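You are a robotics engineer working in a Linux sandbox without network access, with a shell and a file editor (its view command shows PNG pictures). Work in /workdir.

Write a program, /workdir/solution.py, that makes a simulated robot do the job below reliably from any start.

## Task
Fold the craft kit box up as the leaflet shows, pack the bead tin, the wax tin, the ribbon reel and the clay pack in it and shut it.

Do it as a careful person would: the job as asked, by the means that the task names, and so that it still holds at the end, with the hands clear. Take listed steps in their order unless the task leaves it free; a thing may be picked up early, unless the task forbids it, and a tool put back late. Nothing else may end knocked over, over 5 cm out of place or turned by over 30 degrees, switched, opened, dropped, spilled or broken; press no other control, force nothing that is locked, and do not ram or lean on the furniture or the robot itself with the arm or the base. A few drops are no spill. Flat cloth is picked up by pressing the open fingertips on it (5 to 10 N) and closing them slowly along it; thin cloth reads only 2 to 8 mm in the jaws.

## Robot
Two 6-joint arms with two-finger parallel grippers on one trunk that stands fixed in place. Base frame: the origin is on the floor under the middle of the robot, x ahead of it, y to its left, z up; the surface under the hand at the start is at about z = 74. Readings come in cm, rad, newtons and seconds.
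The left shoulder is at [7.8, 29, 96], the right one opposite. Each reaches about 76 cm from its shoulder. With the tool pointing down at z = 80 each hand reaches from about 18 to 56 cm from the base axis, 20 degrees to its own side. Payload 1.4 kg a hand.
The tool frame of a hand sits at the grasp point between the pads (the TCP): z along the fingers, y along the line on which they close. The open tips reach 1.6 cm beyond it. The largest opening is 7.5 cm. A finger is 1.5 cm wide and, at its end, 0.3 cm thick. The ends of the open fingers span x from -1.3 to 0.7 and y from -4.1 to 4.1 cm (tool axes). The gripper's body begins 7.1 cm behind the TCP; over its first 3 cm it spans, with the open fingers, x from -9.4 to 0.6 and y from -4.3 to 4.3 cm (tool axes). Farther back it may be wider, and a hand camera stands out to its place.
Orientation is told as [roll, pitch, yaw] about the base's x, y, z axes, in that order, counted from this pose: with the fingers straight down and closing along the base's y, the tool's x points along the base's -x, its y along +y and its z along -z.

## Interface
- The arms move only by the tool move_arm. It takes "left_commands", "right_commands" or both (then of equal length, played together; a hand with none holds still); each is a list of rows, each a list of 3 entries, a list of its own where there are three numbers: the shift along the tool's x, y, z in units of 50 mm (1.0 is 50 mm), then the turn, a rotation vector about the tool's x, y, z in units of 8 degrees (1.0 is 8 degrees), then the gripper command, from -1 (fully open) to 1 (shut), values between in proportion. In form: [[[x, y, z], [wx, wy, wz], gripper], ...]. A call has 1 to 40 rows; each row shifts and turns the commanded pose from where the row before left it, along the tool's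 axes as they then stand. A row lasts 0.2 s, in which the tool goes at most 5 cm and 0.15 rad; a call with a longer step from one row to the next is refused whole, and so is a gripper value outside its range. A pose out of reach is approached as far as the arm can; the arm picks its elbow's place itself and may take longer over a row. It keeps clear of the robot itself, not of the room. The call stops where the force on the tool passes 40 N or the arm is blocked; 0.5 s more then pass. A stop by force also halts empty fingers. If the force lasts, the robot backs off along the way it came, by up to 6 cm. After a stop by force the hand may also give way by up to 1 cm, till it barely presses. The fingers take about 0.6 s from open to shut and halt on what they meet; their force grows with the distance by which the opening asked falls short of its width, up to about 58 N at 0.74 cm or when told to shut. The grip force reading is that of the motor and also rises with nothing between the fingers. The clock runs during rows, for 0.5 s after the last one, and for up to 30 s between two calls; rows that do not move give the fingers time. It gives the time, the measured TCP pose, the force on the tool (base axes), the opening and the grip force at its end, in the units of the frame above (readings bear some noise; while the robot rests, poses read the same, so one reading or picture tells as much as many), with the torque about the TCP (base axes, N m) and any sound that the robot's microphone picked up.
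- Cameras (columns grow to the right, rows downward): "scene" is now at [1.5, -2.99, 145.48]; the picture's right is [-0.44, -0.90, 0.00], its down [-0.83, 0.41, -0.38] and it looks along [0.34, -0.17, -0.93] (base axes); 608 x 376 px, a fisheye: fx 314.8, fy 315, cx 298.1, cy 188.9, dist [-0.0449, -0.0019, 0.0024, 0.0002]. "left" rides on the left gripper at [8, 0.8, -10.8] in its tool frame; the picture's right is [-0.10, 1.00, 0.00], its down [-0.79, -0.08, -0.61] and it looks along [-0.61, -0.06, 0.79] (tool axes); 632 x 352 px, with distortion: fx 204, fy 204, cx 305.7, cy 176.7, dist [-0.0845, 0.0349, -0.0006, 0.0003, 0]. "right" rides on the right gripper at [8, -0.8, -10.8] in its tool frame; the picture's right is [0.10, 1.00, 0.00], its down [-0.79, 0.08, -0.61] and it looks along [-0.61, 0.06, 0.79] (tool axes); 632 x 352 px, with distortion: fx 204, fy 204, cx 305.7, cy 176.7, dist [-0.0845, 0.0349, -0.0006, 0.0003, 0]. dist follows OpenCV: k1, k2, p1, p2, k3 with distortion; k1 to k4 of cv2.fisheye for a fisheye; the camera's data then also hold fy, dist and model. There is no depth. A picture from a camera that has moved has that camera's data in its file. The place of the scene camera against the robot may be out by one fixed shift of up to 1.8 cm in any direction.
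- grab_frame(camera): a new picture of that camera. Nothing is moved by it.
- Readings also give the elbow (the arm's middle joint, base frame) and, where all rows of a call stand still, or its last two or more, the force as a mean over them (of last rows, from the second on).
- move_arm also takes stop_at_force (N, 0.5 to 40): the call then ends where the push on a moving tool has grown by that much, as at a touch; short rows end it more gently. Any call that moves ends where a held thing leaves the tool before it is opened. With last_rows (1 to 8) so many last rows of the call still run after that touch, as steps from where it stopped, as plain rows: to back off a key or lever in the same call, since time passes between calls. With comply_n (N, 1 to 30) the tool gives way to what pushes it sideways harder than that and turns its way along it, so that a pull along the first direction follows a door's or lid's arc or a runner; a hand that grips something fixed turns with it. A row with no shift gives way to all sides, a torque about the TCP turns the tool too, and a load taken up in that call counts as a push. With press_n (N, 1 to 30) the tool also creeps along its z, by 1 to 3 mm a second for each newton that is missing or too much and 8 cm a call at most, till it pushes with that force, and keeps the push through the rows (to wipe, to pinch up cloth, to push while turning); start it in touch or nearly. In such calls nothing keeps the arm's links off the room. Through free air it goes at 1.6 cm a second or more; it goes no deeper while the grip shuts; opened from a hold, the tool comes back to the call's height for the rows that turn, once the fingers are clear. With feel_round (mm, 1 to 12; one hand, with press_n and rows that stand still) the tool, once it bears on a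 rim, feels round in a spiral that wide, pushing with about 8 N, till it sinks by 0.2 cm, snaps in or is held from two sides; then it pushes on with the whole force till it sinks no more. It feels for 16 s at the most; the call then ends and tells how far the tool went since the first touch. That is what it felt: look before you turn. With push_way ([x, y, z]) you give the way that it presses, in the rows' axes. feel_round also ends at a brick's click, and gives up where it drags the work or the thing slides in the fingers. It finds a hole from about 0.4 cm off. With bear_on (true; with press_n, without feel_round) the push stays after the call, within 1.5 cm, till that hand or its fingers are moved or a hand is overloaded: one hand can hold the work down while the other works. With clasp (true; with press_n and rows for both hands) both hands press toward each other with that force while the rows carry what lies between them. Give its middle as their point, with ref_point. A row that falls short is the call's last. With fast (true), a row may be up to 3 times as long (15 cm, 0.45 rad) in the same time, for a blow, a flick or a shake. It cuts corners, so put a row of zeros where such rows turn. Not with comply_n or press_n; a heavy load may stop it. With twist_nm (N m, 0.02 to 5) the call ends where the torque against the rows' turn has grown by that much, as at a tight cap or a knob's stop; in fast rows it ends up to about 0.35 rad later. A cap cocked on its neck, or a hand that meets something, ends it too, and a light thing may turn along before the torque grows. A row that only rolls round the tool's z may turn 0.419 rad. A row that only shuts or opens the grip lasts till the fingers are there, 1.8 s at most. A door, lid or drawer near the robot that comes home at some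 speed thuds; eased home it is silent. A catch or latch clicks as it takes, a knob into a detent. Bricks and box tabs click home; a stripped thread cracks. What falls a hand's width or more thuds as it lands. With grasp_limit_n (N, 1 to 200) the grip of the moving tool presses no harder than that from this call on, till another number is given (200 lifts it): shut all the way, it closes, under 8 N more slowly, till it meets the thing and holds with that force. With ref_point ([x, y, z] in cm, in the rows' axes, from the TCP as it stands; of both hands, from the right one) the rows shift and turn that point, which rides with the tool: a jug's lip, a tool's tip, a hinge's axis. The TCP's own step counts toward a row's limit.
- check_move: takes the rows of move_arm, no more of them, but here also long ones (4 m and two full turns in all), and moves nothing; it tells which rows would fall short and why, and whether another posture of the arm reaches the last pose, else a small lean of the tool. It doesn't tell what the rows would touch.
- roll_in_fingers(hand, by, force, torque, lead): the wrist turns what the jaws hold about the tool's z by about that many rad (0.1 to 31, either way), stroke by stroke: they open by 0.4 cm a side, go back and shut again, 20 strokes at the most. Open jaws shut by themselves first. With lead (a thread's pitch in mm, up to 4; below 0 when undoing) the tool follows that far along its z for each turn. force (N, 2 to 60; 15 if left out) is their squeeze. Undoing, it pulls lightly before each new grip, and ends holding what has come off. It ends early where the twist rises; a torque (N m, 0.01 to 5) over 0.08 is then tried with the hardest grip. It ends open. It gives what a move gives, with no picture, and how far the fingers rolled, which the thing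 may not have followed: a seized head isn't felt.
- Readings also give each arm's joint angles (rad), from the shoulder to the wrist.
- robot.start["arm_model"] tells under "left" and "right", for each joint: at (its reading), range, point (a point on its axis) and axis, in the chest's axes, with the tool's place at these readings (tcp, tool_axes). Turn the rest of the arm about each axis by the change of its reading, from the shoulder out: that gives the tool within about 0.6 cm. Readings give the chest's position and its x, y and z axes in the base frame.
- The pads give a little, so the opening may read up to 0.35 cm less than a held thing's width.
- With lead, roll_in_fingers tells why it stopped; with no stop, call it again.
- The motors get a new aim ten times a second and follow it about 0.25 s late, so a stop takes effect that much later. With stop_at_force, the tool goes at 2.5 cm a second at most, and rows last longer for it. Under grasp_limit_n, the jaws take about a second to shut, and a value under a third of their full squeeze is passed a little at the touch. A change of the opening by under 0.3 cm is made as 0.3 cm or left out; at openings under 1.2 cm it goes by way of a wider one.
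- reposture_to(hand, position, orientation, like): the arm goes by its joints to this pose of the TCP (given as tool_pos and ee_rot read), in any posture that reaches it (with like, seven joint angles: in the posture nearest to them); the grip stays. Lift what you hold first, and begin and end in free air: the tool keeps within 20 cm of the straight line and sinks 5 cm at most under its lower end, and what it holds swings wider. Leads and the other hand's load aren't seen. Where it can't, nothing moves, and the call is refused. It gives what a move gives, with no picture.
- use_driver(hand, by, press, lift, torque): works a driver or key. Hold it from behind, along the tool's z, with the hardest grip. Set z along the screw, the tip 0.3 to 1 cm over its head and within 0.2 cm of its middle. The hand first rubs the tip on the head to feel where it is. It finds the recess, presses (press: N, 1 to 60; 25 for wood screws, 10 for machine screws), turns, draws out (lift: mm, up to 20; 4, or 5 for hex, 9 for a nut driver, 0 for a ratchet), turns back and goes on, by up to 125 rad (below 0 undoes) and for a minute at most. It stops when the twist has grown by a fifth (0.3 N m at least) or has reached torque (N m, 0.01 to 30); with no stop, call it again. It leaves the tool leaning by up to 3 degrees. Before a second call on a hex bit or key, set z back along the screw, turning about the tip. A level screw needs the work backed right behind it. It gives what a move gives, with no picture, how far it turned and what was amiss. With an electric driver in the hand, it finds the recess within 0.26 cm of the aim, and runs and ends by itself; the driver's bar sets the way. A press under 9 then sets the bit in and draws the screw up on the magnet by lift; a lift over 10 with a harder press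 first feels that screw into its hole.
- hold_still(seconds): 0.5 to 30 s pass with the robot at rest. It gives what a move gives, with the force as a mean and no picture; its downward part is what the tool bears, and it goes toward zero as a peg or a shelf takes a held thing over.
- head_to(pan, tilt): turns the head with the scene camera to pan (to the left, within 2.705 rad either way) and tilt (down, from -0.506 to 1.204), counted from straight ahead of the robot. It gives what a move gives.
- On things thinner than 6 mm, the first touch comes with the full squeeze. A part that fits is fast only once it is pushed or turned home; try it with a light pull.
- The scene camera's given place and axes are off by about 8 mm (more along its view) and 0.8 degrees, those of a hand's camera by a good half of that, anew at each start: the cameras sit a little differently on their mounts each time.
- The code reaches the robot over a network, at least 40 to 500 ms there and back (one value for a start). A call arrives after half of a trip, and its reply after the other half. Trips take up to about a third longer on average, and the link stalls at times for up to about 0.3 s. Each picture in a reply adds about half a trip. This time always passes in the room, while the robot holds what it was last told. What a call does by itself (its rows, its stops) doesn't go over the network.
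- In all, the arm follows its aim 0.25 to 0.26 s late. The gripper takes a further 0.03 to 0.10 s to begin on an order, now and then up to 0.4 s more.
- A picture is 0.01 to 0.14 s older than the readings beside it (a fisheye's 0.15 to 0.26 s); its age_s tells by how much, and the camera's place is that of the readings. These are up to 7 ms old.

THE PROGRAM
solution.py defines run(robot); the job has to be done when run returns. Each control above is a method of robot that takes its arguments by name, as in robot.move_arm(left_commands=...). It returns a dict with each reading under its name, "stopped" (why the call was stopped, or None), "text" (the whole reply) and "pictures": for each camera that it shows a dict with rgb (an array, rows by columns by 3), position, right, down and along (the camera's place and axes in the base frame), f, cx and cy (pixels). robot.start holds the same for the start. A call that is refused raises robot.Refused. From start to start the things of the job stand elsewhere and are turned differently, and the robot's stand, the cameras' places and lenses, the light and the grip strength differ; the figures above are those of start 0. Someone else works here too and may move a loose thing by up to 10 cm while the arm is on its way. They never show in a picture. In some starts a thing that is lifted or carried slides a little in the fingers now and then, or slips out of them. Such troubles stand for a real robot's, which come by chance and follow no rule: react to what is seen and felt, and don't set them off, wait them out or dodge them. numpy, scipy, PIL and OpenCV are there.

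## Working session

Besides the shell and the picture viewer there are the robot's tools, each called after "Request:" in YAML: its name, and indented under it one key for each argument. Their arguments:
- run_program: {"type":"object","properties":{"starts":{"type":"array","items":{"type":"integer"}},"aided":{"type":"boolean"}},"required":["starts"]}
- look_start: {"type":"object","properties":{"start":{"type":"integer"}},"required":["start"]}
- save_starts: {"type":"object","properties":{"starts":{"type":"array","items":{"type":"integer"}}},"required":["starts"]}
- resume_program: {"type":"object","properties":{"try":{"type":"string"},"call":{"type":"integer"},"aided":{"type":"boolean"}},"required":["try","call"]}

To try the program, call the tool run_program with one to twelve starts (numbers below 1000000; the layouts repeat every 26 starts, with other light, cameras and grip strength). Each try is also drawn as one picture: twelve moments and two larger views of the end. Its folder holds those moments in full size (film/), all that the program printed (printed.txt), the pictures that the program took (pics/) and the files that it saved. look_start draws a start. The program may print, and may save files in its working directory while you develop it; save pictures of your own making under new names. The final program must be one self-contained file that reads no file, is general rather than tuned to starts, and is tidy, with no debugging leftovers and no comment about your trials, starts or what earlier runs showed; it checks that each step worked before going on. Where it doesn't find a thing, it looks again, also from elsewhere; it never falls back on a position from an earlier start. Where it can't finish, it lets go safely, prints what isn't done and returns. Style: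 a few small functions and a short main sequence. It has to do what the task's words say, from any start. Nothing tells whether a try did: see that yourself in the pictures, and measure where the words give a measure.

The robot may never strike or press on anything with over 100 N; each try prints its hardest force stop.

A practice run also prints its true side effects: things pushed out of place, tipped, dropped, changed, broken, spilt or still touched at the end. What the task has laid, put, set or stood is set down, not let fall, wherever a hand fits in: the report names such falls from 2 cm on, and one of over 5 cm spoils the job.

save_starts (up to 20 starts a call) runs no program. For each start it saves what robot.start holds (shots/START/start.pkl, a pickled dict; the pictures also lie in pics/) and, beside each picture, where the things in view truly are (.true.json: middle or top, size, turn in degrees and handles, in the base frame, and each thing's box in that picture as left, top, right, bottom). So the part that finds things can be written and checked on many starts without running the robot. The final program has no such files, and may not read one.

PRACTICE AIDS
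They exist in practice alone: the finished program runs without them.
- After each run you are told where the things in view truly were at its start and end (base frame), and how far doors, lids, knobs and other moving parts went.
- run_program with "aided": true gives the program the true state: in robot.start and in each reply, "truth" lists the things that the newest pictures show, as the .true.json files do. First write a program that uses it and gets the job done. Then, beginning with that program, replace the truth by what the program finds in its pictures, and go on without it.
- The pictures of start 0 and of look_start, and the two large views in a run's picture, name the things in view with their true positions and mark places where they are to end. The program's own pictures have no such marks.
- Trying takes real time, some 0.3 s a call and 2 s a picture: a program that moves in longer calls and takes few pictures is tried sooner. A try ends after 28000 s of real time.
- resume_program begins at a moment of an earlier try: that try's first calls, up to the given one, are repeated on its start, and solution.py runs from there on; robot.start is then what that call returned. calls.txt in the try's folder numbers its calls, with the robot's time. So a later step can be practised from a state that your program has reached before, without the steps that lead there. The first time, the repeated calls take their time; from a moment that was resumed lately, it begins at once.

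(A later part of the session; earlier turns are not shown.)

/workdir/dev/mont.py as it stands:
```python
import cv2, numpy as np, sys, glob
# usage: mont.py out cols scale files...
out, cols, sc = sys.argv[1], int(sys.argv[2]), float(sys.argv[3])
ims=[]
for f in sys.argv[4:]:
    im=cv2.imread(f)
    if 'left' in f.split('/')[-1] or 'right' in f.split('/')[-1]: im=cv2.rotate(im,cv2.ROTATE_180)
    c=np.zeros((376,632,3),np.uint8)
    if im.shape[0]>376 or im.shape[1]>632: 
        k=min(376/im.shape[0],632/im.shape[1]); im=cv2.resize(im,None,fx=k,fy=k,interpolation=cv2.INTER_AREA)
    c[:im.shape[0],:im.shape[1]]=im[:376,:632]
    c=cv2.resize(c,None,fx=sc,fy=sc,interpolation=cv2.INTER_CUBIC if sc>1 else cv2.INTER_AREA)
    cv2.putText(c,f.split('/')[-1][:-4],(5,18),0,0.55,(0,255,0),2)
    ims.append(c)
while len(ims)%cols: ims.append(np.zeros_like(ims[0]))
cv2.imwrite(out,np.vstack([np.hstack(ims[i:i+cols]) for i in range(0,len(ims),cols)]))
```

```bash
cd /workdir && cat dev/p3_vision.py
```

```text
# ---------------------------------------------------------------- seeing

FINGER_ENDS = np.array([[0.68, -3.93, 1.6], [0.68, 3.93, 1.6]])
UNKNOWNS = ['x', 'y', 'yaw', 'tilt', *PANELS]
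CAMERAS = {name: slice(len(UNKNOWNS) + 9 * i, len(UNKNOWNS) + 9 * i + 9) for i, name in enumerate(('scene', 'left', 'right'))}
FIRST_DOUBT = np.array([1.05, 1.05, 4] + [0.1] * (len(UNKNOWNS) - 3) + [0.8, 0.8, 0.8, 0.01, 0.01, 0.01, 1, 1, 1]
                       + [0.8, 1.1, 1.1, 1.8, 1.6, 3, 0.3, 0.3, 0.3] * 2)


class View:
    """A picture, the axes about which its camera may be turned amiss, and the balls of the arms that hide things in it."""

    def __init__(self, camera, picture, pivots, axes, balls):
        self.camera, self.picture, self.pivots, self.turns, self.balls = camera, picture, pivots, axes, balls
        self.rgb = picture['rgb'].astype(np.float32)
        logs = np.log(cv2.GaussianBlur(self.rgb, (0, 0), 0.7) + 25)
        pink = logs[..., 0] + logs[..., 2] - 2 * logs[..., 1]
        black, white = (cv2.morphologyEx(mask.astype(np.uint8), cv2.MORPH_OPEN, np.ones((4, 4)))
                        for mask in ((self.rgb.max(-1) < 75) & (pink < 0.15), self.rgb.min(-1) > 243))
        self.maps = np.dstack([np.clip(pink, -0.2, 0.4), logs.mean(-1), 1 - cv2.dilate(black, np.ones((5, 5))), 1 - white]).astype(np.float32)
        self.correct(np.zeros(9))

    def correct(self, error):
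        """Sets the camera's pose from its errors: six turns in degrees and a shift."""
        self.eye, self.axes = self.picture['position'], np.array([self.picture[k] for k in ('right', 'down', 'along')]).T
        for pivot, R in zip(self.pivots[::-1], Rotation.from_rotvec(self.turns * np.radians(error[:6, None])).as_matrix()[::-1]):
            self.eye, self.axes = pivot + R @ (self.eye - pivot), R @ self.axes
        self.eye = self.eye + error[6:]
        return self

    def pixels(self, points):
        x, y, z = np.moveaxis((points - self.eye) @ self.axes, -1, 0)
        r, k = np.hypot(x, y) + 1e-9, self.picture['dist']
        if self.picture['model'] == 'radial':
            a = np.minimum(r / np.maximum(z, 1e-3), 3)
            bent = a * (1 + a * a * (k[0] + a * a * k[1]))
        else:
            a = np.arctan2(r, z)
            bent = a * np.polyval([*k[::-1], 1], a * a)
        return np.stack([self.picture['f'] * bent * x / r + self.picture['cx'], self.picture['fy'] * bent * y / r + self.picture['cy']], -1)

    def sample(self, points, maps):
        return cv2.remap(maps, self.pixels(points).astype(np.float32), None, cv2.INTER_LINEAR)

    def clear(self, points):
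        """Which points neither an arm nor the arms' mount hides."""
        rays, far = unit(points - self.eye), np.linalg.norm(points - self.eye, axis=-1)
        ahead = np.clip(rays @ (self.balls - self.eye).T, 0, far[:, None])
        gaps = np.linalg.norm(self.eye + ahead[..., None] * rays[:, None] - self.balls, axis=-1)
        radii = np.tile(RADII, 2) + 0.4
        behind = self.eye[0] + rays[:, 0] * (MOUNT[1] - self.eye[2]) / np.minimum(rays[:, 2], -1e-3) < MOUNT[0]
        return (gaps > radii)[:, np.linalg.norm(self.balls - self.eye, axis=-1) > 7.5].all(1) & ~(behind & (self.eye[2] > MOUNT[1]))

    def unhidden(self, *things, margin=1.2):
        """1 in the pixels that show neither an arm nor one of these sets of points."""
        mask = np.ones(self.rgb.shape[:2], np.float32)
        sizes = self.picture['f'] * (np.tile(RADII, 2) + margin) / np.linalg.norm(self.balls - self.eye, axis=-1)
        for (x, y), size in zip(self.pixels(self.balls).astype(int).tolist(), sizes):
            if size < 65:
                cv2.circle(mask, (x, y), int(size), 0, -1)
        for points in things:
            cv2.fillConvexPoly(mask, cv2.convexHull(self.pixels(points).astype(np.int32)), 0)
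        return mask

    def pinkness(self, white=0.0):
        """Above 0 on the card, below 0 on bright things of other colours, 0 where the picture tells nothing."""
        pink, lit, tinted = (self.maps[..., i] for i in (0, 2, 3))
        return np.tanh((pink - float(np.median(pink[lit * tinted > 0])) - 0.1) / 0.1) * lit * tinted + white * (1 - tinted)


def finger_ends(view, p, R):
    """The pixels of the ends of the open fingers, where both stand out against a bright ground."""
    found = []
    for x, y in np.round(view.pixels(p + FINGER_ENDS @ R.T)).astype(int):
        patch = cv2.resize(view.rgb[y - 22:y + 30, x - 24:x + 24, 0], None, fx=4, fy=4, interpolation=cv2.INTER_CUBIC)
        dark, bright = np.percentile(patch[-30:], 10), np.percentile(patch[:100], 30)
        _, labels, stats, _ = cv2.connectedComponentsWithStats((patch < 0.55 * dark + 0.45 * bright).astype(np.uint8))
        if bright < dark + 40 or len(stats) < 2:
            return None
        rows, columns = np.nonzero(labels == 1 + stats[1:, 4].argmax())
        top = rows < rows.min() + 8
        if rows.min() < 16 or np.ptp(columns[top]) > 32:
            return None
        found.append(vec(x - 24, y - 22) + (vec(columns[top].mean(), rows.min()) - 1.5) / 4)
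    return np.array(found)


def locate(layers, inside, outside, ranges, steps, allowed=lambda poses: True):
    """The x, y and yaw within the ranges at which a pattern stands out most, and by how much.

    layers are (view, map) pairs; the maps are to be high at the points inside and low at those outside."""
    points = np.vstack([inside, outside])
    weights = np.concatenate([np.full(len(inside), 1 / len(inside)), np.full(len(outside), -1 / len(outside))])

    def score(poses):
        placed = points @ turn(2, -poses[:, 2]) + np.pad(poses[:, None, :2], ((0, 0), (0, 0), (0, 1)))
        return sum(view.sample(placed, image) for view, image in layers) @ weights * allowed(poses)

    poses = np.array(list(product(*(np.arange(low, high + 1e-6, step) for (low, high), step in zip(ranges, steps)))))
    around = np.array(list(product((-1, 0, 1), repeat=3))) * np.multiply(steps, np.ptp(ranges, axis=1) > 0)
    for shrink in (2, 4, 8, 16, 32):
        scores = np.concatenate([score(part) for part in np.array_split(poses, len(poses) // 2000 + 1)])
        best = poses[np.argsort(-scores)[:12]]
        poses = np.unique((best[:, None] + around / shrink).reshape(-1, 3), axis=0)
    return best[0], scores.max()


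def first_hits(frames, eye, rays):
    """The panel that each ray meets first (or -1), and how far off."""
    depth = np.full((len(PANELS), len(rays)), np.inf)
    for n, (R, t, (_, _, _, outline)) in enumerate(zip(*frames, PANELS.values())):
        start, way = (eye - t) @ R, rays @ R
        far = (np.sign(start[2]) * CARD / 2 - start[2]) / (way[:, 2] + 1e-9)
        corners = np.array(outline)
        edges, to = np.roll(corners, -1, 0) - corners, (start[:2] + far[:, None] * way[:, :2])[:, None] - corners
        sides = edges[:, 0] * to[..., 1] - edges[:, 1] * to[..., 0]
        depth[n] = np.where(((sides > 0).all(1) | (sides < 0).all(1)) & (far > 0), far, np.inf)
    return np.where(np.isfinite(depth.min(0)), depth.argmin(0), -1), depth.min(0)


def seen_edges(frames, view):
    """The edge points in view: place, a pixel's step out of the panel, panel, and whether the background lies beyond."""
    points, along, panel = EDGES
    R, t = frames[0][panel], frames[1][panel]
    normal = R[..., 2] * np.sign(np.sum((view.eye - t) * R[..., 2], -1))[:, None]
    outward = apply(R, points - MIDDLES[panel])
    points = apply(R, points) + t + normal * CARD / 2
    ray, far = unit(points - view.eye), np.linalg.norm(points - view.eye, axis=-1)
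    out = unit(np.cross(ray, apply(R, along)))
    out *= np.sign(np.sum(out * outward, -1))[:, None]
    inner, _ = first_hits(frames, view.eye, unit(points - 0.06 * out - view.eye))
    outer, beyond = first_hits(frames, view.eye, unit(points + 0.45 * out - view.eye))
    flush = (np.abs(np.sum(frames[0][outer][..., 2] * normal, -1)) > 0.93) & (beyond < far + 1.2)
    keep = (inner == panel) & ((outer < 0) | ~flush & (beyond > far - 0.6)) & view.clear(points)
    return points[keep], out[keep] * far[keep, None] / view.picture['f'], panel[keep], outer[keep] < 0


def edge_offsets(view, points, out, rim, scale):
    """How many pixels farther out the picture shows each edge, how sure and how sharp that is, and whether it can tell."""
    reach = int(2 * scale.max()) + 1
    offsets = np.arange(-reach - 1, reach + 2.0)
    profile = np.moveaxis(view.sample(points[:, None] + out[:, None] * np.arange(-reach - 1, reach + 4.0)[:, None], view.maps), -1, 0)
    (pink, light, lit), tinted = profile[:3, :, :-2], profile[3, :, 4:]
    usual = np.interp(light[:, 1:-1], (5.25, 5.55), (0.2, 0.08))
    fade, shade = np.tanh(np.maximum(pink[:, :-2] - pink[:, 2:], 0) / usual), np.abs(light[:, :-2] - light[:, 2:])
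    strength = np.where(rim[:, None], fade, 0.5 * np.tanh(fade + 3 * shade))
    known, offsets = lit[:, :-2] * lit[:, 2:] * tinted, offsets[1:-1]
    weights = strength ** 2 * known * np.exp(-0.5 * (offsets / scale[:, None]) ** 2)
    total = weights.sum(1) + 1e-6
    miss = weights @ offsets / total
    return miss, total / (total + 0.1), np.sum(weights * (offsets - miss[:, None]) ** 2, 1) / total, known[:, reach]


Fit = namedtuple('Fit', 'support share box errors doubt')
Belief = namedtuple('Belief', 'support seen box errors doubt')


def fit(start, errors, doubt, view):
    """Moves the box, its creases and the camera onto the picture's edges, each as far as the doubt about it allows."""
    box, change, prior, own = start, np.zeros(len(doubt)), np.linalg.inv(doubt), CAMERAS[view.camera]
    least = np.full(len(doubt), -np.inf)
    least[3:len(UNKNOWNS)] = [-(30 if 'ear' in name else 2) - angle for name, angle in {'tilt': start.tilt, **start.angles}.items()]
    for narrowing in (1.6, 1.6, 1.1, 0.8, 0.55, 0.4, 0.28, 0.2, 0.12, 0.06, 0):
        R, t = frames = box.frames()
        points, out, panel, rim = seen_edges(frames, view.correct((errors + change)[own]))
        if len(points) < 10:
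            return Fit(0, 0, start, errors, doubt)
        pull = out / np.sum(out ** 2, -1)[:, None]
        spin = lambda axis, about: np.radians(np.sum(np.cross(axis, points[:, None] - about) * pull[:, None], -1))
        J = np.zeros((len(points), len(doubt)))
        J[:, :len(UNKNOWNS)] = np.hstack([pull[:, :2], spin(Z, vec(box.x, box.y, 0)),
                                          spin(box.R[:, 1], box.world(vec(7.65, 0, 0))) * ~MOVED_BY[panel, list(PANELS).index('back'), None],
                                          spin(apply(R, HINGES[:, 1]), apply(R, HINGES[:, 0]) + t) * MOVED_BY[panel]])
        J[:, own] = -np.hstack([spin(view.turns, view.pivots), pull])
        scale = np.clip(narrowing * np.sqrt(np.sum(J @ doubt * J, 1)), 1.5, 24)
        miss, sure, blur, known = edge_offsets(view, points, out, rim, scale)
        weight = trust = sure * np.where(rim, 1, np.clip((10 - scale) / 6, 0, 1)) / (2 + blur + 0.3 * scale ** 2) / 2
        for _ in range(3):
            H = J.T @ (J * weight[:, None]) + prior
            step = np.linalg.solve(H, J.T @ (weight * miss) - prior @ change)
            weight = trust / (1 + ((miss - J @ step) / (0.5 * scale + 0.5)) ** 2)
        change = np.maximum(change + step, least)
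        box = start.changed(dict(zip(UNKNOWNS, change)))
    pixels = view.pixels(points)
    crowd = np.exp(-np.sum((pixels[:, None] - pixels) ** 2, -1) / 18).sum(1)
    support = known / crowd @ (sure - np.where(rim, 0.45, 0.3)) - 0.25 * change @ prior @ change
    return Fit(support, known @ (sure > 0.5) / max(known.sum(), 30), box, errors + change, np.linalg.inv(H))


def find_box(scene, box):
    """Looks for the box, folded as it is, all over the table."""
    points, out, _, rim = seen_edges(box.moved().frames(), Overhead(scene.picture))
    points, out = points[rim][::4], unit(out[rim][::4])
    place, _ = locate([(scene, scene.pinkness())], np.vstack([points - 1.2 * out, points - 3.5 * out]), points + 1.5 * out,
                      [(18, 62), (-10, 38), (box.yaw - 120, box.yaw + 130)], (2, 2, 10))
    return box.moved(*place)


def follow(box, errors, doubt, views):
    """Fits a guess to one view after the other, to the whole scene first if the place is in doubt."""
    support = seen = 0
    for view in sorted(views, key=lambda view: (view.camera == 'scene') != (doubt[0, 0] > 1)):
        drift = np.zeros(len(doubt))
        drift[CAMERAS[view.camera]] = (view.camera != 'scene') * vec(0.03, 0.03, 0.03, 0.2, 0.2, 0.2, 0.12, 0.12, 0.12)
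        found = fit(box, errors, doubt + np.diag(drift ** 2), view)
        support += found.support
        if found.share > 0.55 and found.support > 5:
            seen, (box, errors, doubt) = seen + 1, found[2:]
    return Belief(support, seen, box, errors, doubt)


class Sight:
    """What is believed of the box and of the errors of the arms and the cameras, with the doubt about it all."""

    def __init__(self, rig):
        self.rig, self.box, self.guesses, self.fingers = rig, Box(0, 0, 0), ({},), {'left': [], 'right': []}
        self.errors, self.doubt = np.zeros(len(FIRST_DOUBT)), np.diag(FIRST_DOUBT ** 2)

    def view(self, camera):
        picture = self.rig.picture(camera)
        balls = np.vstack([arm.balls()[0] for arm in self.rig.arms])
        if camera == 'scene':
            view = View(camera, picture, np.tile(picture['position'], (6, 1)), np.tile(np.eye(3), (2, 1)), balls)
        else:
            arm = getattr(self.rig, camera)
            view = View(camera, picture, *forward(arm.side, inverse(arm.side, *arm.reading()))[2:], balls)
            self.remount(view, arm)
        return view.correct(self.errors[CAMERAS[camera]])

    def remount(self, view, arm):
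        """Shifts a hand camera on its mount so that it sees the fingers' ends where they are."""
        (p, R), seen = arm.reading(), self.fingers[arm.name]
        ends = finger_ends(view, p, R) if arm.width() > OPEN - 0.06 else None
        if ends is not None:
            seen.append(ends)
        if seen:
            shift = least_squares(lambda m: (view.pixels(p + (FINGER_ENDS - m) @ R.T) - np.median(seen, 0)).ravel(), np.zeros(3)).x
            view.picture = {**view.picture, 'position': view.picture['position'] + R @ shift}

    def expect(self, box=None, guesses=({},), place=0.0, **doubts):
        """Sets what the next look starts from: guesses at the angles, and more doubt about the place (cm) and the named angles."""
        doubts = {'x': place, 'y': place, 'yaw': 4 * place, **doubts}
        self.box, self.guesses = box or self.box, guesses
        self.doubt = self.doubt + np.diag(np.square([doubts.get(name, 0) for name in UNKNOWNS] + [0] * 27))

    def weigh(self, box, errors, doubt, views):
        return max((follow(box.folded(**guess), errors, doubt, views) for guess in self.guesses), key=lambda belief: belief.support)

    def afresh(self, scene, views):
        """What the views tell without what is believed of the box's place and of these cameras."""
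        kept = np.arange(len(self.errors)) >= 3
        for view in views:
            kept[CAMERAS[view.camera]] = view is scene
        return self.weigh(find_box(scene, self.box), self.errors * kept, self.doubt * np.outer(kept, kept) + np.diag(FIRST_DOUBT ** 2 * ~kept), views)

    def update(self, views):
        """Takes the guess that the views support most, and begins afresh if one of them disagrees; tells whether the box was seen."""
        belief = self.weigh(self.box, self.errors, self.doubt, views)
        for scene in [view for view in views if view.camera == 'scene' and belief.seen < len(views)]:
            other = self.afresh(scene.correct(self.errors[CAMERAS['scene']]), views)
            if other.seen > belief.seen and other.support > belief.support + 8:
                belief = other
        if belief.seen:
            (box, self.errors, self.doubt), self.guesses = belief[2:], ({},)
            self.box = box.folded(tilt=0) if box.tilt < box.angles['back'] + 8 else box.folded(back=0)
        for arm in self.rig.arms:
            error = self.errors[CAMERAS[arm.name]]
            arm.offsets, arm.shift = np.radians(error[:6]), error[6:]
        for view in views:
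            view.correct(self.errors[CAMERAS[view.camera]])
        return belief.seen > 0


class Overhead:
    """A view from far above."""

    def __init__(self, picture):
        self.eye, self.picture, self.clear = vec(0, 0, 900), picture, lambda points: True
```

```bash
cd /workdir && ls runs/066_start47/pics runs/065_start47/pics | head -40; head -12 runs/065_start47/log.txt | cut -c1-200; head -12 runs/065_start47/calls.txt; python3 dev/mont.py tmp/a.png 3 0.7 runs/066_start47/look00[012]s.jpg runs/066_start47/look00[012]l.jpg
```

```text
runs/065_start47/pics:
000_left.json
000_left.png
000_right.json
000_right.png
000_scene.json
000_scene.png
002_left.json
002_left.png
003_scene.json
003_scene.png
010_scene.json
010_scene.png
011_left.json
011_left.png
018_scene.json
018_scene.png
019_left.json
019_left.png
023_left.json
023_left.png
034_left.json
034_left.png
035_scene.json
035_scene.png
037_left.json
037_left.png
049_scene.json
049_scene.png
051_left.json
051_left.png
062_left.json
062_left.png
063_scene.json
063_scene.png
065_left.json
065_left.png
076_left.json
076_left.png
077_scene.json
room [57.2 -4.9 43.9] [21.1 60.  43.8] [42.5 20.7 y38] 
   plans l15:(0,-1,10)
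 catch c29 t52 #3 [42.4 20.8 y38] 
   blame l 0.0,0.4,2.3,0.3,1.7,0.8
   plans l25:(4,-1,0)
   STOP 34 stopped in row 22 (left hand): the held thing left the tool; the commanded pose is now the measured one
   blame l 0.0,0.4,2.3,0.4,1.5,0.7
   HALTED c34 stopped in row 22 (l
   plans l37:(4,-1,0)
 catch c50 t107 #7 [42.8 20.5 y38] LS31
   plans l28:(0,-1,10)
 catch c61 t134 #9 [42.9 20.8 y40] LS63
1 1.4 s head_to
2 1.8 s grab_frame
3 2.5 s grab_frame
4 3.8 s reposture_to
5 5.9 s move_arm
6 7.0 s reposture_to
7 9.1 s move_arm
8 10.9 s head_to
9 11.3 s grab_frame
10 11.9 s grab_frame
11 13.8 s reposture_to
12 15.5 s move_arm
```

View /workdir/tmp/a.png

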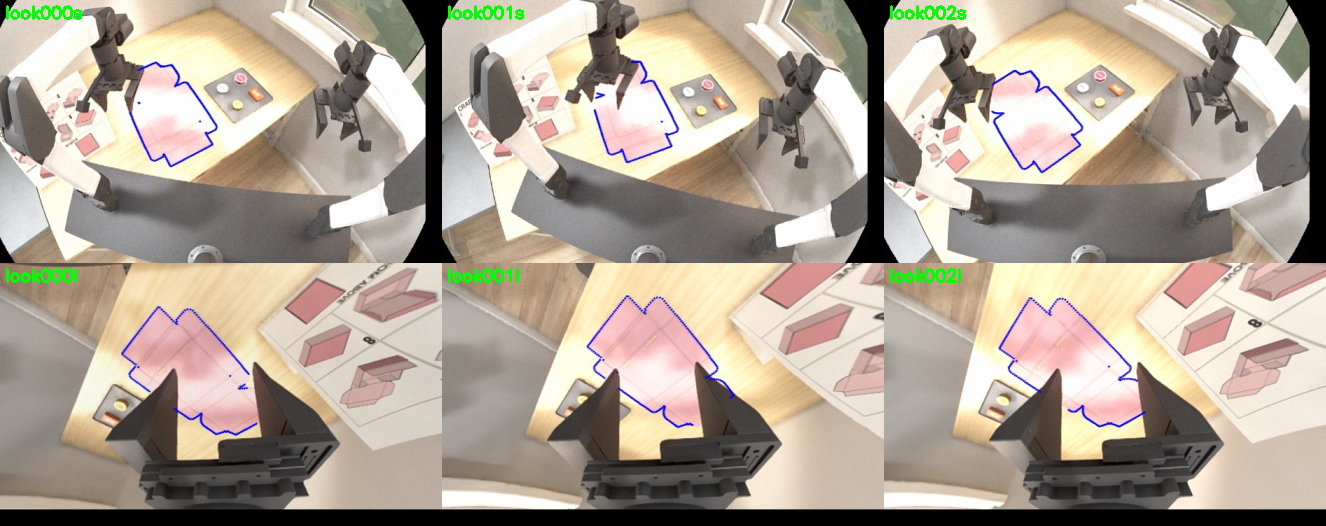

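```bash
cd /workdir && cat dev/p4_planning.py
```

```text
# ---------------------------------------------------------------- the room and the planner

# How far each point of the box's rim may lie beyond the table's edge.
OVERHANG = 2.5 + np.maximum(-7.65 - EDGES[0][::SPARSE, 0], 0)
# The lower rim of a supply in the jaws, from their ends, and places round the box where it can be lifted over the wall.
LOAD = turn(2, np.arange(0, 360, 45)) @ vec(2.9, 0, -0.5)
GATES = [(u, v, 4.3) for u, v in across([(-14, 4), (-2, 14.5), (-1, 18.5)])]


def square(half, z):
    return np.array([(s * half, t * half, z) for s, t in ((1, 1), (1, -1), (-1, -1), (-1, 1))])


def put(place, points):
    return points @ turn(2, place[2]).T + vec(*place[:2], 0)


def within(place, points):
    return (points - vec(*place[:2], TABLE)) @ turn(2, place[2])


def find_tray(view, ranges=((25, 75), (-42, 20), (0, 89))):
    """The tray is a dark square with the bright table all round it."""
    ring = lambda half: np.array([a + (b - a) * t for a, b in zip(square(half, TABLE + 0.5), np.roll(square(half, TABLE + 0.5), 1, 0))
                                  for t in np.arange(0, 1, 0.2)])
    light = view.maps[..., 1]
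    dark = np.clip(float(np.percentile(light, 70)) - 0.25 - light, -0.25, 0.25) * view.unhidden()
    place, contrast = locate([(view, dark)], ring(9.3), ring(11.7), ranges, (1.5, 1.5, 9))
    return place if contrast > 0.22 else None


def find_leaflet(views, blank):
    """The leaflet leans back and bears rows of pink drawings."""
    face = lambda spots: np.array([(0.45 * up - 9.65, left, TABLE + 0.89 * up) for left, up in spots])
    drawings = [*product((-15.6, -5.2, 5.2, 15.6), (14.5, 23)), *product((-12, -9, 9, 12), (4, 7))]
    paper = [*product((-20.3, -10.4, 0, 10.4, 20.3), (14.5, 23)), *product((-19, -4, 0, 4, 19), (3, 8)), *product((-15.6, -5.2, 5.2, 15.6), (10.2, 19))]
    layers = [(view, np.maximum(view.pinkness(white=-1), -0.5) * view.unhidden(blank.rim())) for view in views]
    beside = lambda poses: (np.abs((blank.rim()[::2] - poses[:, None]) @ turn(2, poses[:, 2]))[..., :2] > (8, 19.5)).any(-1).all(-1)
    place, contrast = locate(layers, face(drawings), face(paper), [(5, 70), (40, 70), (-30, 70)], (2, 2, 5), beside)
    return place if contrast > 0.3 else None


def find_table(view, blank):
    """How far the bright table is seen to go from the blank towards the robot."""
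    points = blank.origin + turn(2, np.arange(100, 281, 5))[:, None, :, 0] * np.arange(8, 40, 0.5)[:, None]
    light, seen = view.sample(points, view.maps[..., 1]), view.clear(points.reshape(-1, 3)).reshape(len(points), -1)
    bright = (light > np.percentile(light[seen], 50) - 0.33) & seen
    return points[np.arange(len(points)), np.maximum(np.cumprod(bright, 1).sum(1) - 4, 0)]


class Room:
    """What the hands and the box have to keep clear of, and the part of the table that is sure to be there."""

    def __init__(self, tray, leaflet, table):
        self.tray, self.leaflet, self.heap = tray, leaflet, 2.2
        corners = put(tray, square(10.5, 0))
        known = np.vstack([corners, put(leaflet, square(1, 0) * (9.6, 21, 0)), table])
        hull = ConvexHull(np.vstack([known, known + turn(2, leaflet[2]) @ vec(20, 0, 0)])[:, :2])
        self.table, self.wall = hull.equations, min(corners[:, 1].min() - 3, -39)

    def clearance(self, points, tray=True):
        """How far points are from where they must not be."""
        x, y, z = np.moveaxis(points, -1, 0)
        mount = np.hypot(np.maximum(x - MOUNT[0], 0), np.maximum(np.abs(z - MOUNT[1] + 4) - 4, 0)) - 2.2
        a, b, c = np.moveaxis(within(self.leaflet, points), -1, 0)
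        leaflet = np.max([0.89 * (-9.65 - a) + 0.45 * c, a - 11, np.abs(b) - 21, c - 26.5], 0) - 2.5
        a, b, c = np.moveaxis(np.abs(within(self.tray, points)), -1, 0)
        supplies = np.max([a - 10.5, b - 10.5, c - self.heap], 0) - 1
        return np.min([mount, leaflet, y - self.wall] + [supplies] * tray, 0)

    def crowding(self, rim):
        return np.maximum(-self.clearance(rim).min(-1), 0)

    def strain(self, rim):
        """How badly a box with this rim is placed: too near to something, or far over the table's edge."""
        beyond = (rim[..., :2] @ self.table[:, :2].T + self.table[:, 2]).max(-1)
        return 1.5 * self.crowding(rim) + np.where(rim[..., 2] < TABLE + 1, beyond - OVERHANG, 0).max(-1, initial=0)


def carried(way, box, goal):
    return way._replace(at=goal.world(box.local(way.at)), R=goal.R @ box.R.T @ way.R, force=goal.R @ box.R.T @ way.force)


class Plan(namedtuple('Plan', 'cost arm ways notes balls')):
    """One hand's ways for a box at the origin."""

    def at(self, box):
        return [carried(way, Box(0, 0, 0), Box(box.x, box.y, box.yaw)) for way in self.ways]

    def crowded(self, balls=None):
        """The plan made dearer for coming near to the other arm, which has these balls or else waits."""
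        cost = self.waiting()[0] if balls is None else 15 * max(2.5 - apart(self.balls, balls), 0)
        return self._replace(cost=self.cost + cost)

    def waiting(self):
        """What it costs for the other hand to wait at home or high above it, and the better of these."""
        other = self.arm.rig.other(self.arm)
        return min(((cost + 15 * max(2.5 - apart(self.balls, arm_balls(other.side, other.solve(way), OPEN)), 0), way)
                    for cost, way in ((0, other.home), (5, lifted(other.home, 38)))), key=lambda option: option[0])


def cheapest(plans):
    return min(plans, key=lambda plan: plan.cost)


class Moves:
    """The alternatives for one hand's part in a step: (cost, ways, notes) for a box at the origin.

    avoid tells how far points are from what the hand must not touch; abreast ways are played along with the other hand's."""

    def __init__(self, options, avoid=None, tray=True, sides=(1, -1), abreast=False):
        costs, self.ways, self.notes = zip(*options)
        self.at, self.R, self.off, self.width, self.force = (np.array([[way[i] for way in ways] for ways in self.ways]) for i in range(5))
        balls = hand_balls(self.at - apply(self.R, self.off), self.R, self.width)
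        low = (balls[..., 2] - HAND[:, 3] - TABLE)[..., HAND[:, 3] > 0.9].min((1, 2))
        self.costs, self.tray, self.sides, self.abreast = costs + 15 * np.maximum(1.5 - low, 0), tray, sides, abreast
        if avoid:
            self.costs += 30 * np.maximum(0.5 - (avoid(balls) - HAND[:, 3]).min((1, 2)), 0)

    def reach(self, arm, places, ways=slice(None)):
        """The joint angles and aims for each place of the box and each alternative, and the cost with the joints' ranges."""
        R, shift = turn(2, places[:, 2])[:, None, None], places[:, None, None] * (1, 1, 0)
        at, R, off, force = apply(R, self.at[:, ways]) + shift, R @ self.R[:, ways], self.off[:, ways], apply(R, self.force[:, ways])
        q, aim = loaded(arm.side, at, R, off, force) if self.force.any() else [inverse(arm.side, at - apply(R, off), R)] * 2
        spare, stretched = np.minimum(slack(q), slack(aim)).min(2), np.maximum(0.85 - q[..., 2].min(2), 0)
        barred = (spare < 0.02) | (arm.side not in self.sides)
        return q, aim, self.costs + 200 * np.maximum(0.2 - spare, 0) + 50 * stretched + arm.distrust(q) + 1000 * barred

    def estimate(self, arm, places):
        """Roughly the least cost at each of many places, going only by how the shoulder sees the box."""
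        x, y = (places[:, :2] - (6, 30 * arm.side)).T
        seen, index = np.unique(np.round([np.hypot(x, y) / 3, (places[:, 2] - np.degrees(np.arctan2(y, x))) / 15]), axis=1, return_inverse=True)
        ahead = np.stack([6 + 3 * seen[0], np.full_like(seen[0], 30 * arm.side), 15 * seen[1]], -1)
        return np.concatenate([self.reach(arm, part, slice(1, None, 2))[2].min(1) for part in np.array_split(ahead, 8) if len(part)])[index.ravel()]

    def plans(self, arm, boxes, room, count=6):
        """The best few for an arm in this room, if the box is at any of these places."""
        q, aim, costs = self.reach(arm, np.array([(box.x, box.y, box.yaw) for box in boxes]))
        likely = np.argsort(costs.max(0))[:10 * count]
        balls = arm_balls(arm.side, np.concatenate([aim, q])[:, likely], self.width[likely])
        lead = np.linalg.norm(balls[:len(boxes), ..., FINGER_BALL, :] - balls[len(boxes):, ..., FINGER_BALL, :], axis=-1).max((0, 2))
        costs = costs.max(0)[likely] + 20 * np.maximum((RADII - room.clearance(balls, self.tray)).max((0, 2, 3)), 0) + 10 * np.maximum(lead - LEAD, 0)
        return [Plan(costs[i], arm, self.ways[likely[i]], self.notes[likely[i]], balls[:, i]) for i in np.argsort(costs)[:count]]

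    def best(self, arms, boxes, room):
        return cheapest(plan.crowded() for arm in arms for plan in self.plans(arm, boxes, room))


def share_out(rig, room, box, parts, helper=None):
    """The cheapest plans for one hand's parts of a step, after that for the other hand's help if any, and their cost."""
    options = []
    for arm in rig.arms:
        ranked = [part.plans(arm, [box], room) for part in parts]
        for aid in helper.plans(rig.other(arm), [box], room) if helper else [None]:
            beside = aid and (aid.balls if helper.abreast else aid.balls[:, -1:])
            plans = [aid] * bool(aid) + [cheapest(plan.crowded(beside) for plan in choice) for choice in ranked]
            options.append((sum(plan.cost for plan in plans), plans))
    return min(options, key=lambda option: option[0])


def blend(a, b, t):
    return a.moved(a.x + (b.x - a.x) * t, a.y + (b.y - a.y) * t, a.yaw + (b.yaw - a.yaw) * t)


def upright(box):
    return [s for s, side in SIDES.items() if box.angles[side] > 60]


def places(room, box, shapes=()):
    """Places to which the box could be slid, and what that costs; shapes are what it is to be folded into there."""
    turns = np.arange(-180, 181, 10) if upright(box) else np.zeros(1)
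    grid = np.array(list(product(np.arange(19, 59, 3.0), np.arange(-9, 34, 3.0), box.yaw + turns)))
    now = vec(box.x, box.y, box.yaw)
    costs = np.linalg.norm((grid - now) * (0.25, 0.25, 0.08), axis=1)
    costs += 6 + 99 * (costs < 0.6) + np.maximum(np.abs(grid[:, 2] - box.yaw) - 100, 0) / 8
    for t, shape in [(1, shape) for shape in (box, *shapes)] + [(t, box) for t in np.arange(0.1, 0.9, 0.11)]:
        there = now + (grid - now) * t
        rims = shape.moved().rim() @ turn(2, -there[:, 2]) + there[:, None] * (1, 1, 0)
        costs += 20 * (room.strain(rims) if t == 1 else np.maximum(room.crowding(rims) - room.crowding(box.rim()), 0))
        grid, costs = grid[costs < 60], costs[costs < 60]
    return grid, costs


def pose(pitch=0, roll=0, yaw=0, heading=0):
    """The turn of a tool that points down, is spun by yaw, then rolled and pitched forward along a heading."""
    return turn(2, heading) @ turn(1, -pitch) @ turn(0, roll) @ turn(2, yaw)


def lifted(way, z):
    return way._replace(at=vec(*way.at[:2], max(way.at[2], TABLE + z)), force=np.zeros(3))


def raised(way, rise):
    return way._replace(at=way.at + rise * Z)


def wall_grip(box, s, u, pitch, flip, roll, push, tilts):
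    """Ways from above a side wall to a pinch on it, on through the tilts that the box may then be given, and to pushing it down."""
    R, leaning = turn(0, -s * roll) @ pose(pitch, yaw=flip), box.folded(**{SIDES[s]: 90 - roll})
    top, at = box.on(SIDES[s], u, s * 13.45), leaning.on(SIDES[s], u, s * 10.95)
    return [box.way(top + 3.5 * R[:, 2], R, 4), box.way(top - R[:, 2], R, 4), box.way(at, R, 3),
            *(box.folded(tilt).way(at, R, 0) for tilt in (box.tilt, *tilts)), box.way(at, R, 0, (0, 0, -push))]


def wall_grips(box, sides, spots=(-2, 2), rolls=(5,), push=0, courses=((0, ()),), shapes=(), pitches=range(-45, 46, 15)):
    """courses are (cost, tilts); the hand keeps clear of the rest of the box, also of these shapes that it is folded into meanwhile."""
    options = [(cost + abs(pitch) / 10 + abs(roll - 5) / 5, wall_grip(box, s, u, pitch, flip, roll, push, tilts), (s, 87 - roll, tilts))
               for s, u, flip, pitch, roll, (cost, tilts) in product(sides, spots, (0, 180), pitches, rolls, courses)]
    panels = [panel for panel in PANELS if 'side' not in panel and ('ear' not in panel or box.angles[panel] > 30)]
    return Moves(options, lambda balls: np.hstack([box.distance(balls[:, :4], panels)] + [shape.distance(balls[:, -1:], panels) - 0.8 for shape in shapes]))


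def handles(box):
    """Ways to get hold of the box in order to slide it: pinching a side that stands, or else pressing on the flat blank."""
    if upright(box):
        return wall_grips(box, upright(box))
    return Moves([(pitch / 10, [box.way(vec(u, 0, z), pose(pitch, heading=heading), 6, (0, 0, -push)) for z, push in ((8, 0), (1.2, 0), (0.3, 9))], None)
                  for u, heading, pitch in product((-2.5, 2.5, 18), range(-180, 180, 20), (0, 15, 30))])


class Job:
    """The robot with what it knows of the box and the room."""

    def __init__(self, robot):
        self.rig = Rig(robot)
        self.sight, self.overfolds = Sight(self.rig), Counter()
        self.room = self.first_view = self.posture = None

    @property
    def box(self):
        return self.sight.box

    def survey(self):
        """Finds the blank, the tray and the leaflet."""
        self.rig.call('head_to', pan=0.8, tilt=1.0)
        views = [self.sight.view('left'), self.sight.view('scene')]
        for pan, out in ((0.15, 28), (0.3, 22), (0.0, 31)):
            for arm in self.rig.arms:
                arm.anchor()
                arm.go(lifted(arm.way, 20), arm.home._replace(at=vec(29, out * arm.side, TABLE + 24)), step=3)
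            self.rig.call('head_to', pan=pan, tilt=1.1)
            scene = self.sight.view('scene')
            views.append(self.sight.view('left'))
            if self.sight.update([scene, views[-1]]) and (tray := find_tray(scene)) is not None:
                views = [view.correct(self.sight.errors[CAMERAS[view.camera]]) for view in views + [scene]]
                if (leaflet := find_leaflet(views, self.box)) is not None:
                    self.room, self.first_view = Room(tray, leaflet, find_table(scene, self.box)), scene
                    return
        raise Failed('the blank, the tray or the leaflet was not found')

    def look(self, *arms, scene=True):
        """Brings the belief up to date; without scene, the hands' cameras will do if they find the box as expected."""
        hands = [self.sight.view(arm.name) for arm in arms or self.busy()]
        if (scene or not self.sight.update(hands)) and not self.sight.update(hands + [self.sight.view('scene')]):
            raise Halted('the box is not seen')

    def busy(self):
        return [arm for arm in self.rig.arms if np.linalg.norm(arm.way.at - arm.home.at) > 2]

    def withdraw(self):
        """Lets go and takes the hands up and away; if they are in each other's way, to the side first."""
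        for aside in (0, 3, 5, 8):
            for arm in self.busy():
                arm.anchor()
            for arm in sorted(self.busy(), key=Arm.width, reverse=True):
                with suppress(Halted):
                    arm.grip(OPEN if arm.width() > 0.7 else 4)
                    arm.go(lifted(arm.way._replace(at=arm.way.at + vec(0, aside * arm.side, 0)), 12), step=2)
            for arm in self.busy():
                with suppress(Halted):
                    self.park(arm)

    def blame(self):
        """Makes the next plans keep away from the posture last used."""
        if self.posture:
            arm, q = self.posture
            arm.failures.append(q)
            self.posture = None

    def complete(self, what, done, work, tries):
        """Works and looks till the box is as it should be."""
        for _ in range(tries):
            try:
                if self.sight.guesses != ({},):
                    self.look()
                if done():
                    return
                before = self.box
                work()
                self.look()
                if all(abs(self.box.angles[panel] - before.angles[panel]) < 6 for panel in PANELS):
                    self.blame()
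            except Halted:
                self.blame()
                self.withdraw()
                self.sight.expect(guesses=(*self.sight.guesses, *self.box.rests()), place=1.5)
        if self.sight.guesses != ({},) or not done():
            raise Failed(what)

    def travel(self, arm, goal, laden=False):
        """Takes a hand to a way by its joints, as low over the box and the room as is safe.

        A load is kept near the table up to the box, and lifted only over its wall."""
        start, fixed = arm.here(goal), self.rig.other(arm).balls()[:, None]
        back = goal._replace(at=vec(30, 20 * arm.side, TABLE), R=pose(10, heading=-20 * arm.side) @ DOWN)
        routes = [[lifted(way, z) for way in (start, *[back] * detour, goal)] for z in (0, 9, 13, 18, 24) for detour in range(1 + (z > 9))]
        for spot, z in product(GATES * laden, (7.2, 9.5)):
            gate = goal._replace(at=self.box.world(spot))
            if slack(arm.solve(gate)) > 0.1:
                low = [way._replace(at=vec(*way.at[:2], gate.at[2])) for way in arm.ways(arm.path([start, gate], 0.25), goal)]
                routes.append([*low, lifted(gate, z), lifted(goal, z)])

        def risk(q):
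            balls = arm_balls(arm.side, q, max(goal.width, arm.way.width)) + arm.shift
            near = np.maximum(RADII - np.minimum(self.room.clearance(balls), self.box.distance(balls) - 1.2 - laden), 0).max(1)
            if laden:
                load = np.array([way.at for way in arm.ways(q, goal)])[:, None] + LOAD
                near += 3 * np.maximum(1.3 - np.minimum(self.room.clearance(load) + 1, self.box.distance(load)), 0).max(1)
                near += 0.1 * (load[:, 0, 2] > TABLE + 5)
            return near.sum() + max(2.5 - apart(balls, fixed), 0) * 10 + 0.03 * len(q)

        arm.go(*arm.ways(min((arm.path([start, *route, goal]) for route in routes), key=risk), goal), step=4.5)

    def park(self, *arms):
        for arm in sorted(arms, key=lambda arm: -np.linalg.norm((arm.way.at - arm.home.at)[:2])):
            if arm in self.busy():
                self.travel(arm, arm.home._replace(width=arm.way.width))

    def make_way(self, plan):
        """Takes the other hand to where it waits, unless it is there or higher."""
        other, way = self.rig.other(plan.arm), plan.waiting()[1]
        if np.linalg.norm(other.way.at - lifted(way, other.way.at[2] - TABLE).at) > 2:
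            self.travel(other, way._replace(width=other.way.width))

    def approach(self, plan, alone=True, laden=False):
        """Brings a hand to its plan's first way and looks at the box from there; gives the ways for where the box is."""
        if alone:
            self.make_way(plan)
        self.posture = plan.arm, plan.arm.solve(plan.at(self.box)[1])
        for _ in range(3):
            before = self.box
            self.travel(plan.arm, plan.at(before)[0], laden)
            self.sight.expect(place=0.15)
            self.look(plan.arm, scene=False)
            if np.abs(self.box.rim() - before.rim()).max() < 2.5:
                break
        return plan.at(self.box)

    def take(self, plan):
        """Gets hold of the box; a side that is pinched comes to stand as the jaws do."""
        *ways, last = self.approach(plan)
        plan.arm.go(*ways[:4], step=1.5, still=2 * (last.width == 0), grasp_limit_n=200)
        if last.width == 0:
            s, angle, _ = plan.notes
            if self.box.angles['front'] < 80:
                self.sight.expect(self.box.folded(**{SIDES[s]: angle}), **{SIDES[s]: 5})
            if plan.arm.width() > 1.5:
                raise Halted('the pinch has missed')
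        if last.force.any():
            plan.arm.go(last)

    def let_go(self, arm):
        free = arm.way._replace(force=np.zeros(3))
        opened = free._replace(width=np.clip(arm.width() + 2, 3, OPEN))
        arm.go(free, opened, opened, opened, opened._replace(at=free.at - 6 * free.R[:, 2]), step=1.5)

    def slide(self, plan, goal):
        self.take(plan)
        start, held = self.box, plan.arm.way
        drag = 0.5 * np.linalg.norm(held.force) * unit(goal.origin - start.origin)
        self.sight.expect(goal, place=1.5)
        plan.arm.go(*(carried(held, start, blend(start, goal, t))._replace(force=held.force + drag) for t in np.linspace(0, 1, 9)), step=1.3)
        self.let_go(plan.arm)
        self.look()

    def first_slide(self, grips, goal):
        """What it costs to take the box to a place with one grip or else two, and the first grip with the place that it leads to."""
        stops = [blend(self.box, goal, t) for t in (0, 0.25, 0.5, 0.75, 1)]
        grip = grips.best(self.rig.arms, stops[::2], self.room)
        if grip.cost < 60:
            return grip.cost / 2, grip, goal
        first, second = (grips.best(self.rig.arms, part, self.room) for part in (stops[:3], stops[2:]))
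        return min((grip.cost / 2, grip, goal), (20 + (first.cost + second.cost) / 2, first, stops[2]), key=lambda option: option[0])

    def better_place(self, least, parts, helper, shapes, toll):
        """A grip and a place to slide the box to, such that the slide and the step together cost less than this."""
        box, grips, move = self.box, handles(self.box.moved()), None
        grid, costs = places(self.room, box, shapes)
        costs += toll(grid)
        hopes = costs + np.min([sum(part.estimate(arm, grid) for part in parts) + (helper.estimate(self.rig.other(arm), grid) if helper else 0)
                                for arm in self.rig.arms], 0) if len(grid) else costs
        for _ in range(50):
            if not len(grid) or hopes.min() > least - 2:
                break
            i = hopes.argmin()
            goal = box.moved(*grid[i])
            cost = costs[i] + share_out(self.rig, self.room, goal, parts, helper)[0]
            if cost < least:
                effort, *first = self.first_slide(grips, goal)
                cost += effort
                if cost < least:
                    least, move = cost, first
            hopes += 0.5 * np.clip(cost - hopes[i], 0, 40) * np.exp(-np.sum(((grid - grid[i]) / (5, 5, 15)) ** 2, 1))
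            hopes[i] = np.inf
        return move

    def arrange(self, *parts, helper=None, shapes=(), toll=lambda places: 0, content=8):
        """Slides the box to where these parts of a step are done best, if that is worth while; gives their plans."""
        floor = sum(part.costs.min() for part in parts + (helper,) * bool(helper))
        for attempt in range(4):
            box = self.box
            cost, plans = share_out(self.rig, self.room, box, parts, helper)
            place = vec(box.x, box.y, box.yaw)
            cost += toll(place) + 20 * max([self.room.strain(shape.moved(*place).rim()) for shape in shapes], default=0)
            least = cost - 8 * attempt
            if attempt == 3 or least < floor + content or not (move := self.better_place(least, parts, helper, shapes, toll)):
                break
            self.slide(*move)
        if cost > 180:
            raise Failed('no place was found where the hands can reach the box')
        return plans
```

```bash
cd /workdir && cat dev/vt.py; cat dev/p6_main.py
```

```text
import glob,pickle,sys,time,json
for f in sorted(glob.glob('/workdir/dev/p[0-5]_*.py')): exec(compile(open(f).read(),f,'exec'))
exec(open('/workdir/dev/truth.py').read())
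class Replay(Rig):
    def __init__(s, r): s.reply = r; s.clicks = 0; s.arms = s.left, s.right = Arm(s, 'left'), Arm(s, 'right')
    def picture(s, camera): return s.P if hasattr(s, 'P') else s.reply['pictures'][camera]
    def at(s, shot): s.reply, s.P = shot['r'], shot['P']; return shot['camera']
def start(st): return pickle.load(open(f'/workdir/shots/{st}/start.pkl','rb'))
LAY=pickle.load(open('/workdir/tmp/lay.pkl','rb'))
def sheet(ims, cols, f='tmp/a.png'):
    h, w = ims[0].shape[:2]; ims = [cv2.resize(i, (w, h)) for i in ims]; ims += [ims[0] * 0] * (-len(ims) % cols)
    cv2.imwrite(f, np.vstack([np.hstack(ims[i:i + cols]) for i in range(0, len(ims), cols)]))
def shots(r): return pickle.load(open(f'/workdir/runs/{r}/shots.pkl', 'rb'))
def views_of(s): return [View(*v[:4], np.vstack([np.pad(h, ((0, len(RADII) - len(h)), (0, 0)), constant_values=999) for h in np.split(v[4], 2)])) for v in s['views']]
def sight_of(s):
    g = Sight(type('R', (), dict(arms=()))); g.box, g.errors, g.doubt = Box(*s['pre'][0]), *s['pre'][1:]; g.guesses = s['guesses']; return g


def run(robot):
    job = Job(robot)
    try:
        job.survey()
        raise_flaps(job, SIDES.values(), 86)
        fold_ears(job)
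        fold_front(job)
        crease_back(job)
        fold_lid_flaps(job)
        set_down(job)
        pack_supplies(job)
        shut_lid(job)
    except (Failed, Halted) as trouble:
        print(f'The job is not done: {trouble}; the steps after that were left out.')
        if job.room:
            job.withdraw()
```

```bash
cd /workdir && cat dev/devlib.py | head -120; ls runs/066_start47/pics; cat runs/066_start47/pics/002_left.json | head -c 900
```

```text
import pickle, time, functools
LOG = open('log.txt', 'w'); CALLS = open('moves.txt', 'w'); T = {}; SHOTS = []; G = type('G', (), dict(n=0, moved=0, job=None, old={}, old2={}, pics=[], t0=time.time()))
def say(*a): print(*[round(float(x), 1) if isinstance(x, (float, np.floating)) else x for x in a], file=LOG, flush=True)
def note_truth(r):
    for t in r.get('truth', []): T[t['name']] = dict(t, when=G.n)
_call = Rig.call
def dev_call(s, control, **a):
    r = _call(s, control, **a); note_truth(r); G.n += 1; G.moved = G.n
    for arm in getattr(s, 'arms', ()):
        if arm.name + '_commands' in a:
            (p, R), (p0, R0) = arm.reading(), arm.aim
            print(G.n, arm.name[0], 'rows', len(a[arm.name + '_commands']), 't%.1f' % r['time_s'], 'at', fmt(arm.point(arm.way.off)), 'miss', fmt(arm.point(arm.way.off) - arm.way.at), 'lead', fmt(p0 - p), '%.0f deg' % np.degrees(Rotation.from_matrix(R.T @ R0).magnitude()),
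                  'want', fmt(arm.way.force, 0), 'F', fmt(arm.read('ft_force'), 0), 'w%.1f/%.1f' % (arm.width(), arm.way.width), 'g%.0f' % arm.read('grip_force'), state(G.old2), file=CALLS, flush=True)
    if hasattr(s, 'arms') and G.job and G.job.room and control == 'move_arm':
        d = apart(*[x.balls()[0] for x in s.arms])
        if d < 0.5: say('   APART', G.n, d)
    if r['stopped']: say('   STOP', G.n, r['stopped'][:120])
    for l in r['text'].lower().split('\n'):
        if any(x in l for x in ('sound', 'heard', 'click', 'thud', 'micro', 'short', 'reach', 'body')) and l[:40] != (r['stopped'] or '').lower()[:40]: say('   TEXT', G.n, l[:170])
    return r
Rig.call = dev_call
def dev_picture(s, camera):
    x = s.robot.grab_frame(camera=camera); note_truth(x); G.n = getattr(G, 'n', 0) + 1; return x['pictures'][camera]
Rig.picture = dev_picture
def fmt(v, p=1): return ','.join('%.*f' % (p, x) for x in v)
def state(old=G.old):
    if 'craft kit box' not in T: return ''
    b = true_box(T); new = {k: round(v) for k, v in b.angles.items() if abs(v - old.get(k, 0)) >= 1.5}; old.update(new)
    return '[%.1f %.1f y%d%s] ' % (b.x, b.y, b.yaw, ' t%d' % b.tilt if b.tilt else '') + ' '.join('%s%d' % (SHORT[k], v) for k, v in new.items())
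def log(arm, tag=''):
    b, w = G.job.box.folded(tilt=0), arm.way
    say('  %s %s at %s err %s F %s w%.1f |' % (tag, arm.name[0], fmt(b.local(arm.point(w.off))), fmt((arm.point(w.off) - w.at) @ b.R), fmt(arm.read('ft_force') @ b.R, 0), arm.width()), state())
def raw(b): return (b.x, b.y, b.yaw, b.angles, b.tilt)
_update = Sight.update
def dev_update(s, views):
    pre = (raw(s.box), s.errors.copy(), s.doubt.copy()); guesses = s.guesses; ok = _update(s, views); n = len(SHOTS)
    SHOTS.append(dict(views=[(v.camera, v.picture, v.pivots, v.turns, v.balls) for v in views], pre=pre, guesses=guesses, T=dict(T), ok=ok, box=raw(s.box), errors=s.errors, cp=snapshot(G.job)))
    for v in views: cv2.imwrite('look%03d%s.jpg' % (n, v.camera[0]), draw(s.box, v, 1))
    if 'craft kit box' in T:
        b = true_box(T); bad = {SHORT[k]: '%d/%d' % (s.box.angles[k], v) for k, v in b.angles.items() if abs(s.box.angles[k] - v) > (6 if 'ear' not in k or v > 0 else 15) and any(NAMES.get(m[14:], m[14:]) == k and t['when'] >= G.moved for m, t in T.items())}
        off = vec(s.box.x - b.x, s.box.y - b.y, (s.box.yaw - b.yaw + 180) % 360 - 180, s.box.tilt - b.tilt)
        if not ok or bad or abs(off[2:]).max() > 4 or abs(off[:2]).max() > 2.2: say('   look', n, ''.join(v.camera[0] for v in views), ok, fmt(off), bad)
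    elif not ok: say('   look', n, ''.join(v.camera[0] for v in views), ok)
    return ok
Sight.update = dev_update
_arrange = Job.arrange
def dev_arrange(s, *a, **k):
    t = time.time(); plans = _arrange(s, *a, **k); t = time.time() - t
    if max(p.cost for p in plans) > 15 or len(plans) > 1: say('   plans', *['%s%.0f:%s' % (p.arm.name[0], p.cost, str(p.notes).replace(' ', '')[:34]) for p in plans])
    return plans
Job.arrange = dev_arrange
_slide = Job.slide
def dev_slide(s, plan, goal):
    b = s.box; _slide(s, plan, goal); say('   slide %s%.0f' % (plan.arm.name[0], plan.cost), *[fmt((x.x, x.y, x.yaw), 0) for x in (b, goal, s.box)])
Job.slide = dev_slide
_look = Job.look
def dev_look(s, *a, **k):
    _look(s, *a, **k)
    if getattr(G, 'tag', None): say(G.tag, 'c%d t%d' % (G.n, s.rig.reply['time_s']), '#%d' % (len(SHOTS) - 1), state() or ' '.join('%s%d' % (SHORT[n], x) for n, x in s.box.angles.items() if abs(x) > 2)); G.tag = None
Job.look = dev_look
def traced(name):
    f = globals()[name]
    def g(*a, **k):
        r = f(*a, **k); G.tag = (getattr(G, 'tag', None) or '') + ' ' + name; return r
    globals()[name] = g
_withdraw = Job.withdraw
def dev_withdraw(s):
    import sys; say('   HALTED c%d' % G.n, str(sys.exc_info()[1])[:20]); _withdraw(s)
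Job.withdraw = dev_withdraw
_blame = Job.blame
def dev_blame(s):
    if s.posture: say('   blame', s.posture[0].name[0], fmt(s.posture[1]))
    _blame(s)
Job.blame = dev_blame
def dump(): pickle.dump(SHOTS, open('shots.pkl', 'wb'))
def snapshot(job):
    s = job.sight
    return dict(n=G.n, box=raw(job.box), errors=s.errors, doubt=s.doubt, fingers={k: list(v) for k, v in s.fingers.items()}, room=job.room and job.room.__dict__, T=dict(T))
def first_view(job): v = job.first_view; return (v.camera, v.picture, v.pivots, v.turns, v.balls)
def checkpoint(job, name):
    pickle.dump(dict(snapshot(job), stage=name, first=first_view(job)), open('cp_%s.pkl' % name, 'wb'))
    say('== %s c%d t%d real %d' % (name, G.n, job.rig.reply['time_s'], time.time() - G.t0))
def begin(robot, cp=None):
    job = G.job = Job(robot); note_truth(robot.start)
    if cp is None:
        job.survey(); say('room', job.room.tray, job.room.leaflet, state())
    else:
        import base64; c = pickle.loads(base64.b64decode(cp[min(cp, key=lambda t: abs(t - robot.start['time_s']))])); s = job.sight; s.box, s.errors, s.doubt, s.fingers = Box(*c['box']), c['errors'], c['doubt'], c['fingers']
        job.room = Room.__new__(Room); job.room.__dict__ = c['room']; T.update({k: v for k, v in c['T'].items() if k not in T}); G.n = c['n']; G.stage = c.get('stage'); job.first_view = c.get('first') and View(*c['first'])
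        for arm in job.rig.arms:
            e = s.errors[CAMERAS[arm.name]]; arm.offsets, arm.shift = np.radians(e[:6]), e[6:]; arm.anchor()
    return job
def guarded(f):
    def run(robot):
        try: f(robot)
        except (Failed, Halted) as e: say('FAILED', e)
        finally:
            if G.job and getattr(G, 'quiet', True): G.job.rig.picture('scene'); say('last', state())
            dump(); say('end real %d' % (time.time() - G.t0))
    return run
000_left.json
000_left.png
000_right.json
000_right.png
000_scene.json
000_scene.png
002_left.json
002_left.png
003_scene.json
003_scene.png
010_scene.json
010_scene.png
011_left.json
011_left.png
018_scene.json
018_scene.png
019_left.json
019_left.png
026_scene.json
026_scene.png
027_left.json
027_left.png
028_scene.json
028_scene.png
{"position": [30.04, 20.91, 105.91], "right": [0.104, 0.9945, 0.0078], "down": [0.7813, -0.0867, 0.6181], "along": [0.6154, -0.0581, -0.7861], "f": 204.0, "cx": 305.7, "cy": 176.7, "fy": 204.0, "dist": [-0.0845, 0.0349, -0.0006, 0.0003, 0], "model": "radial", "age_s": 0.042}
```

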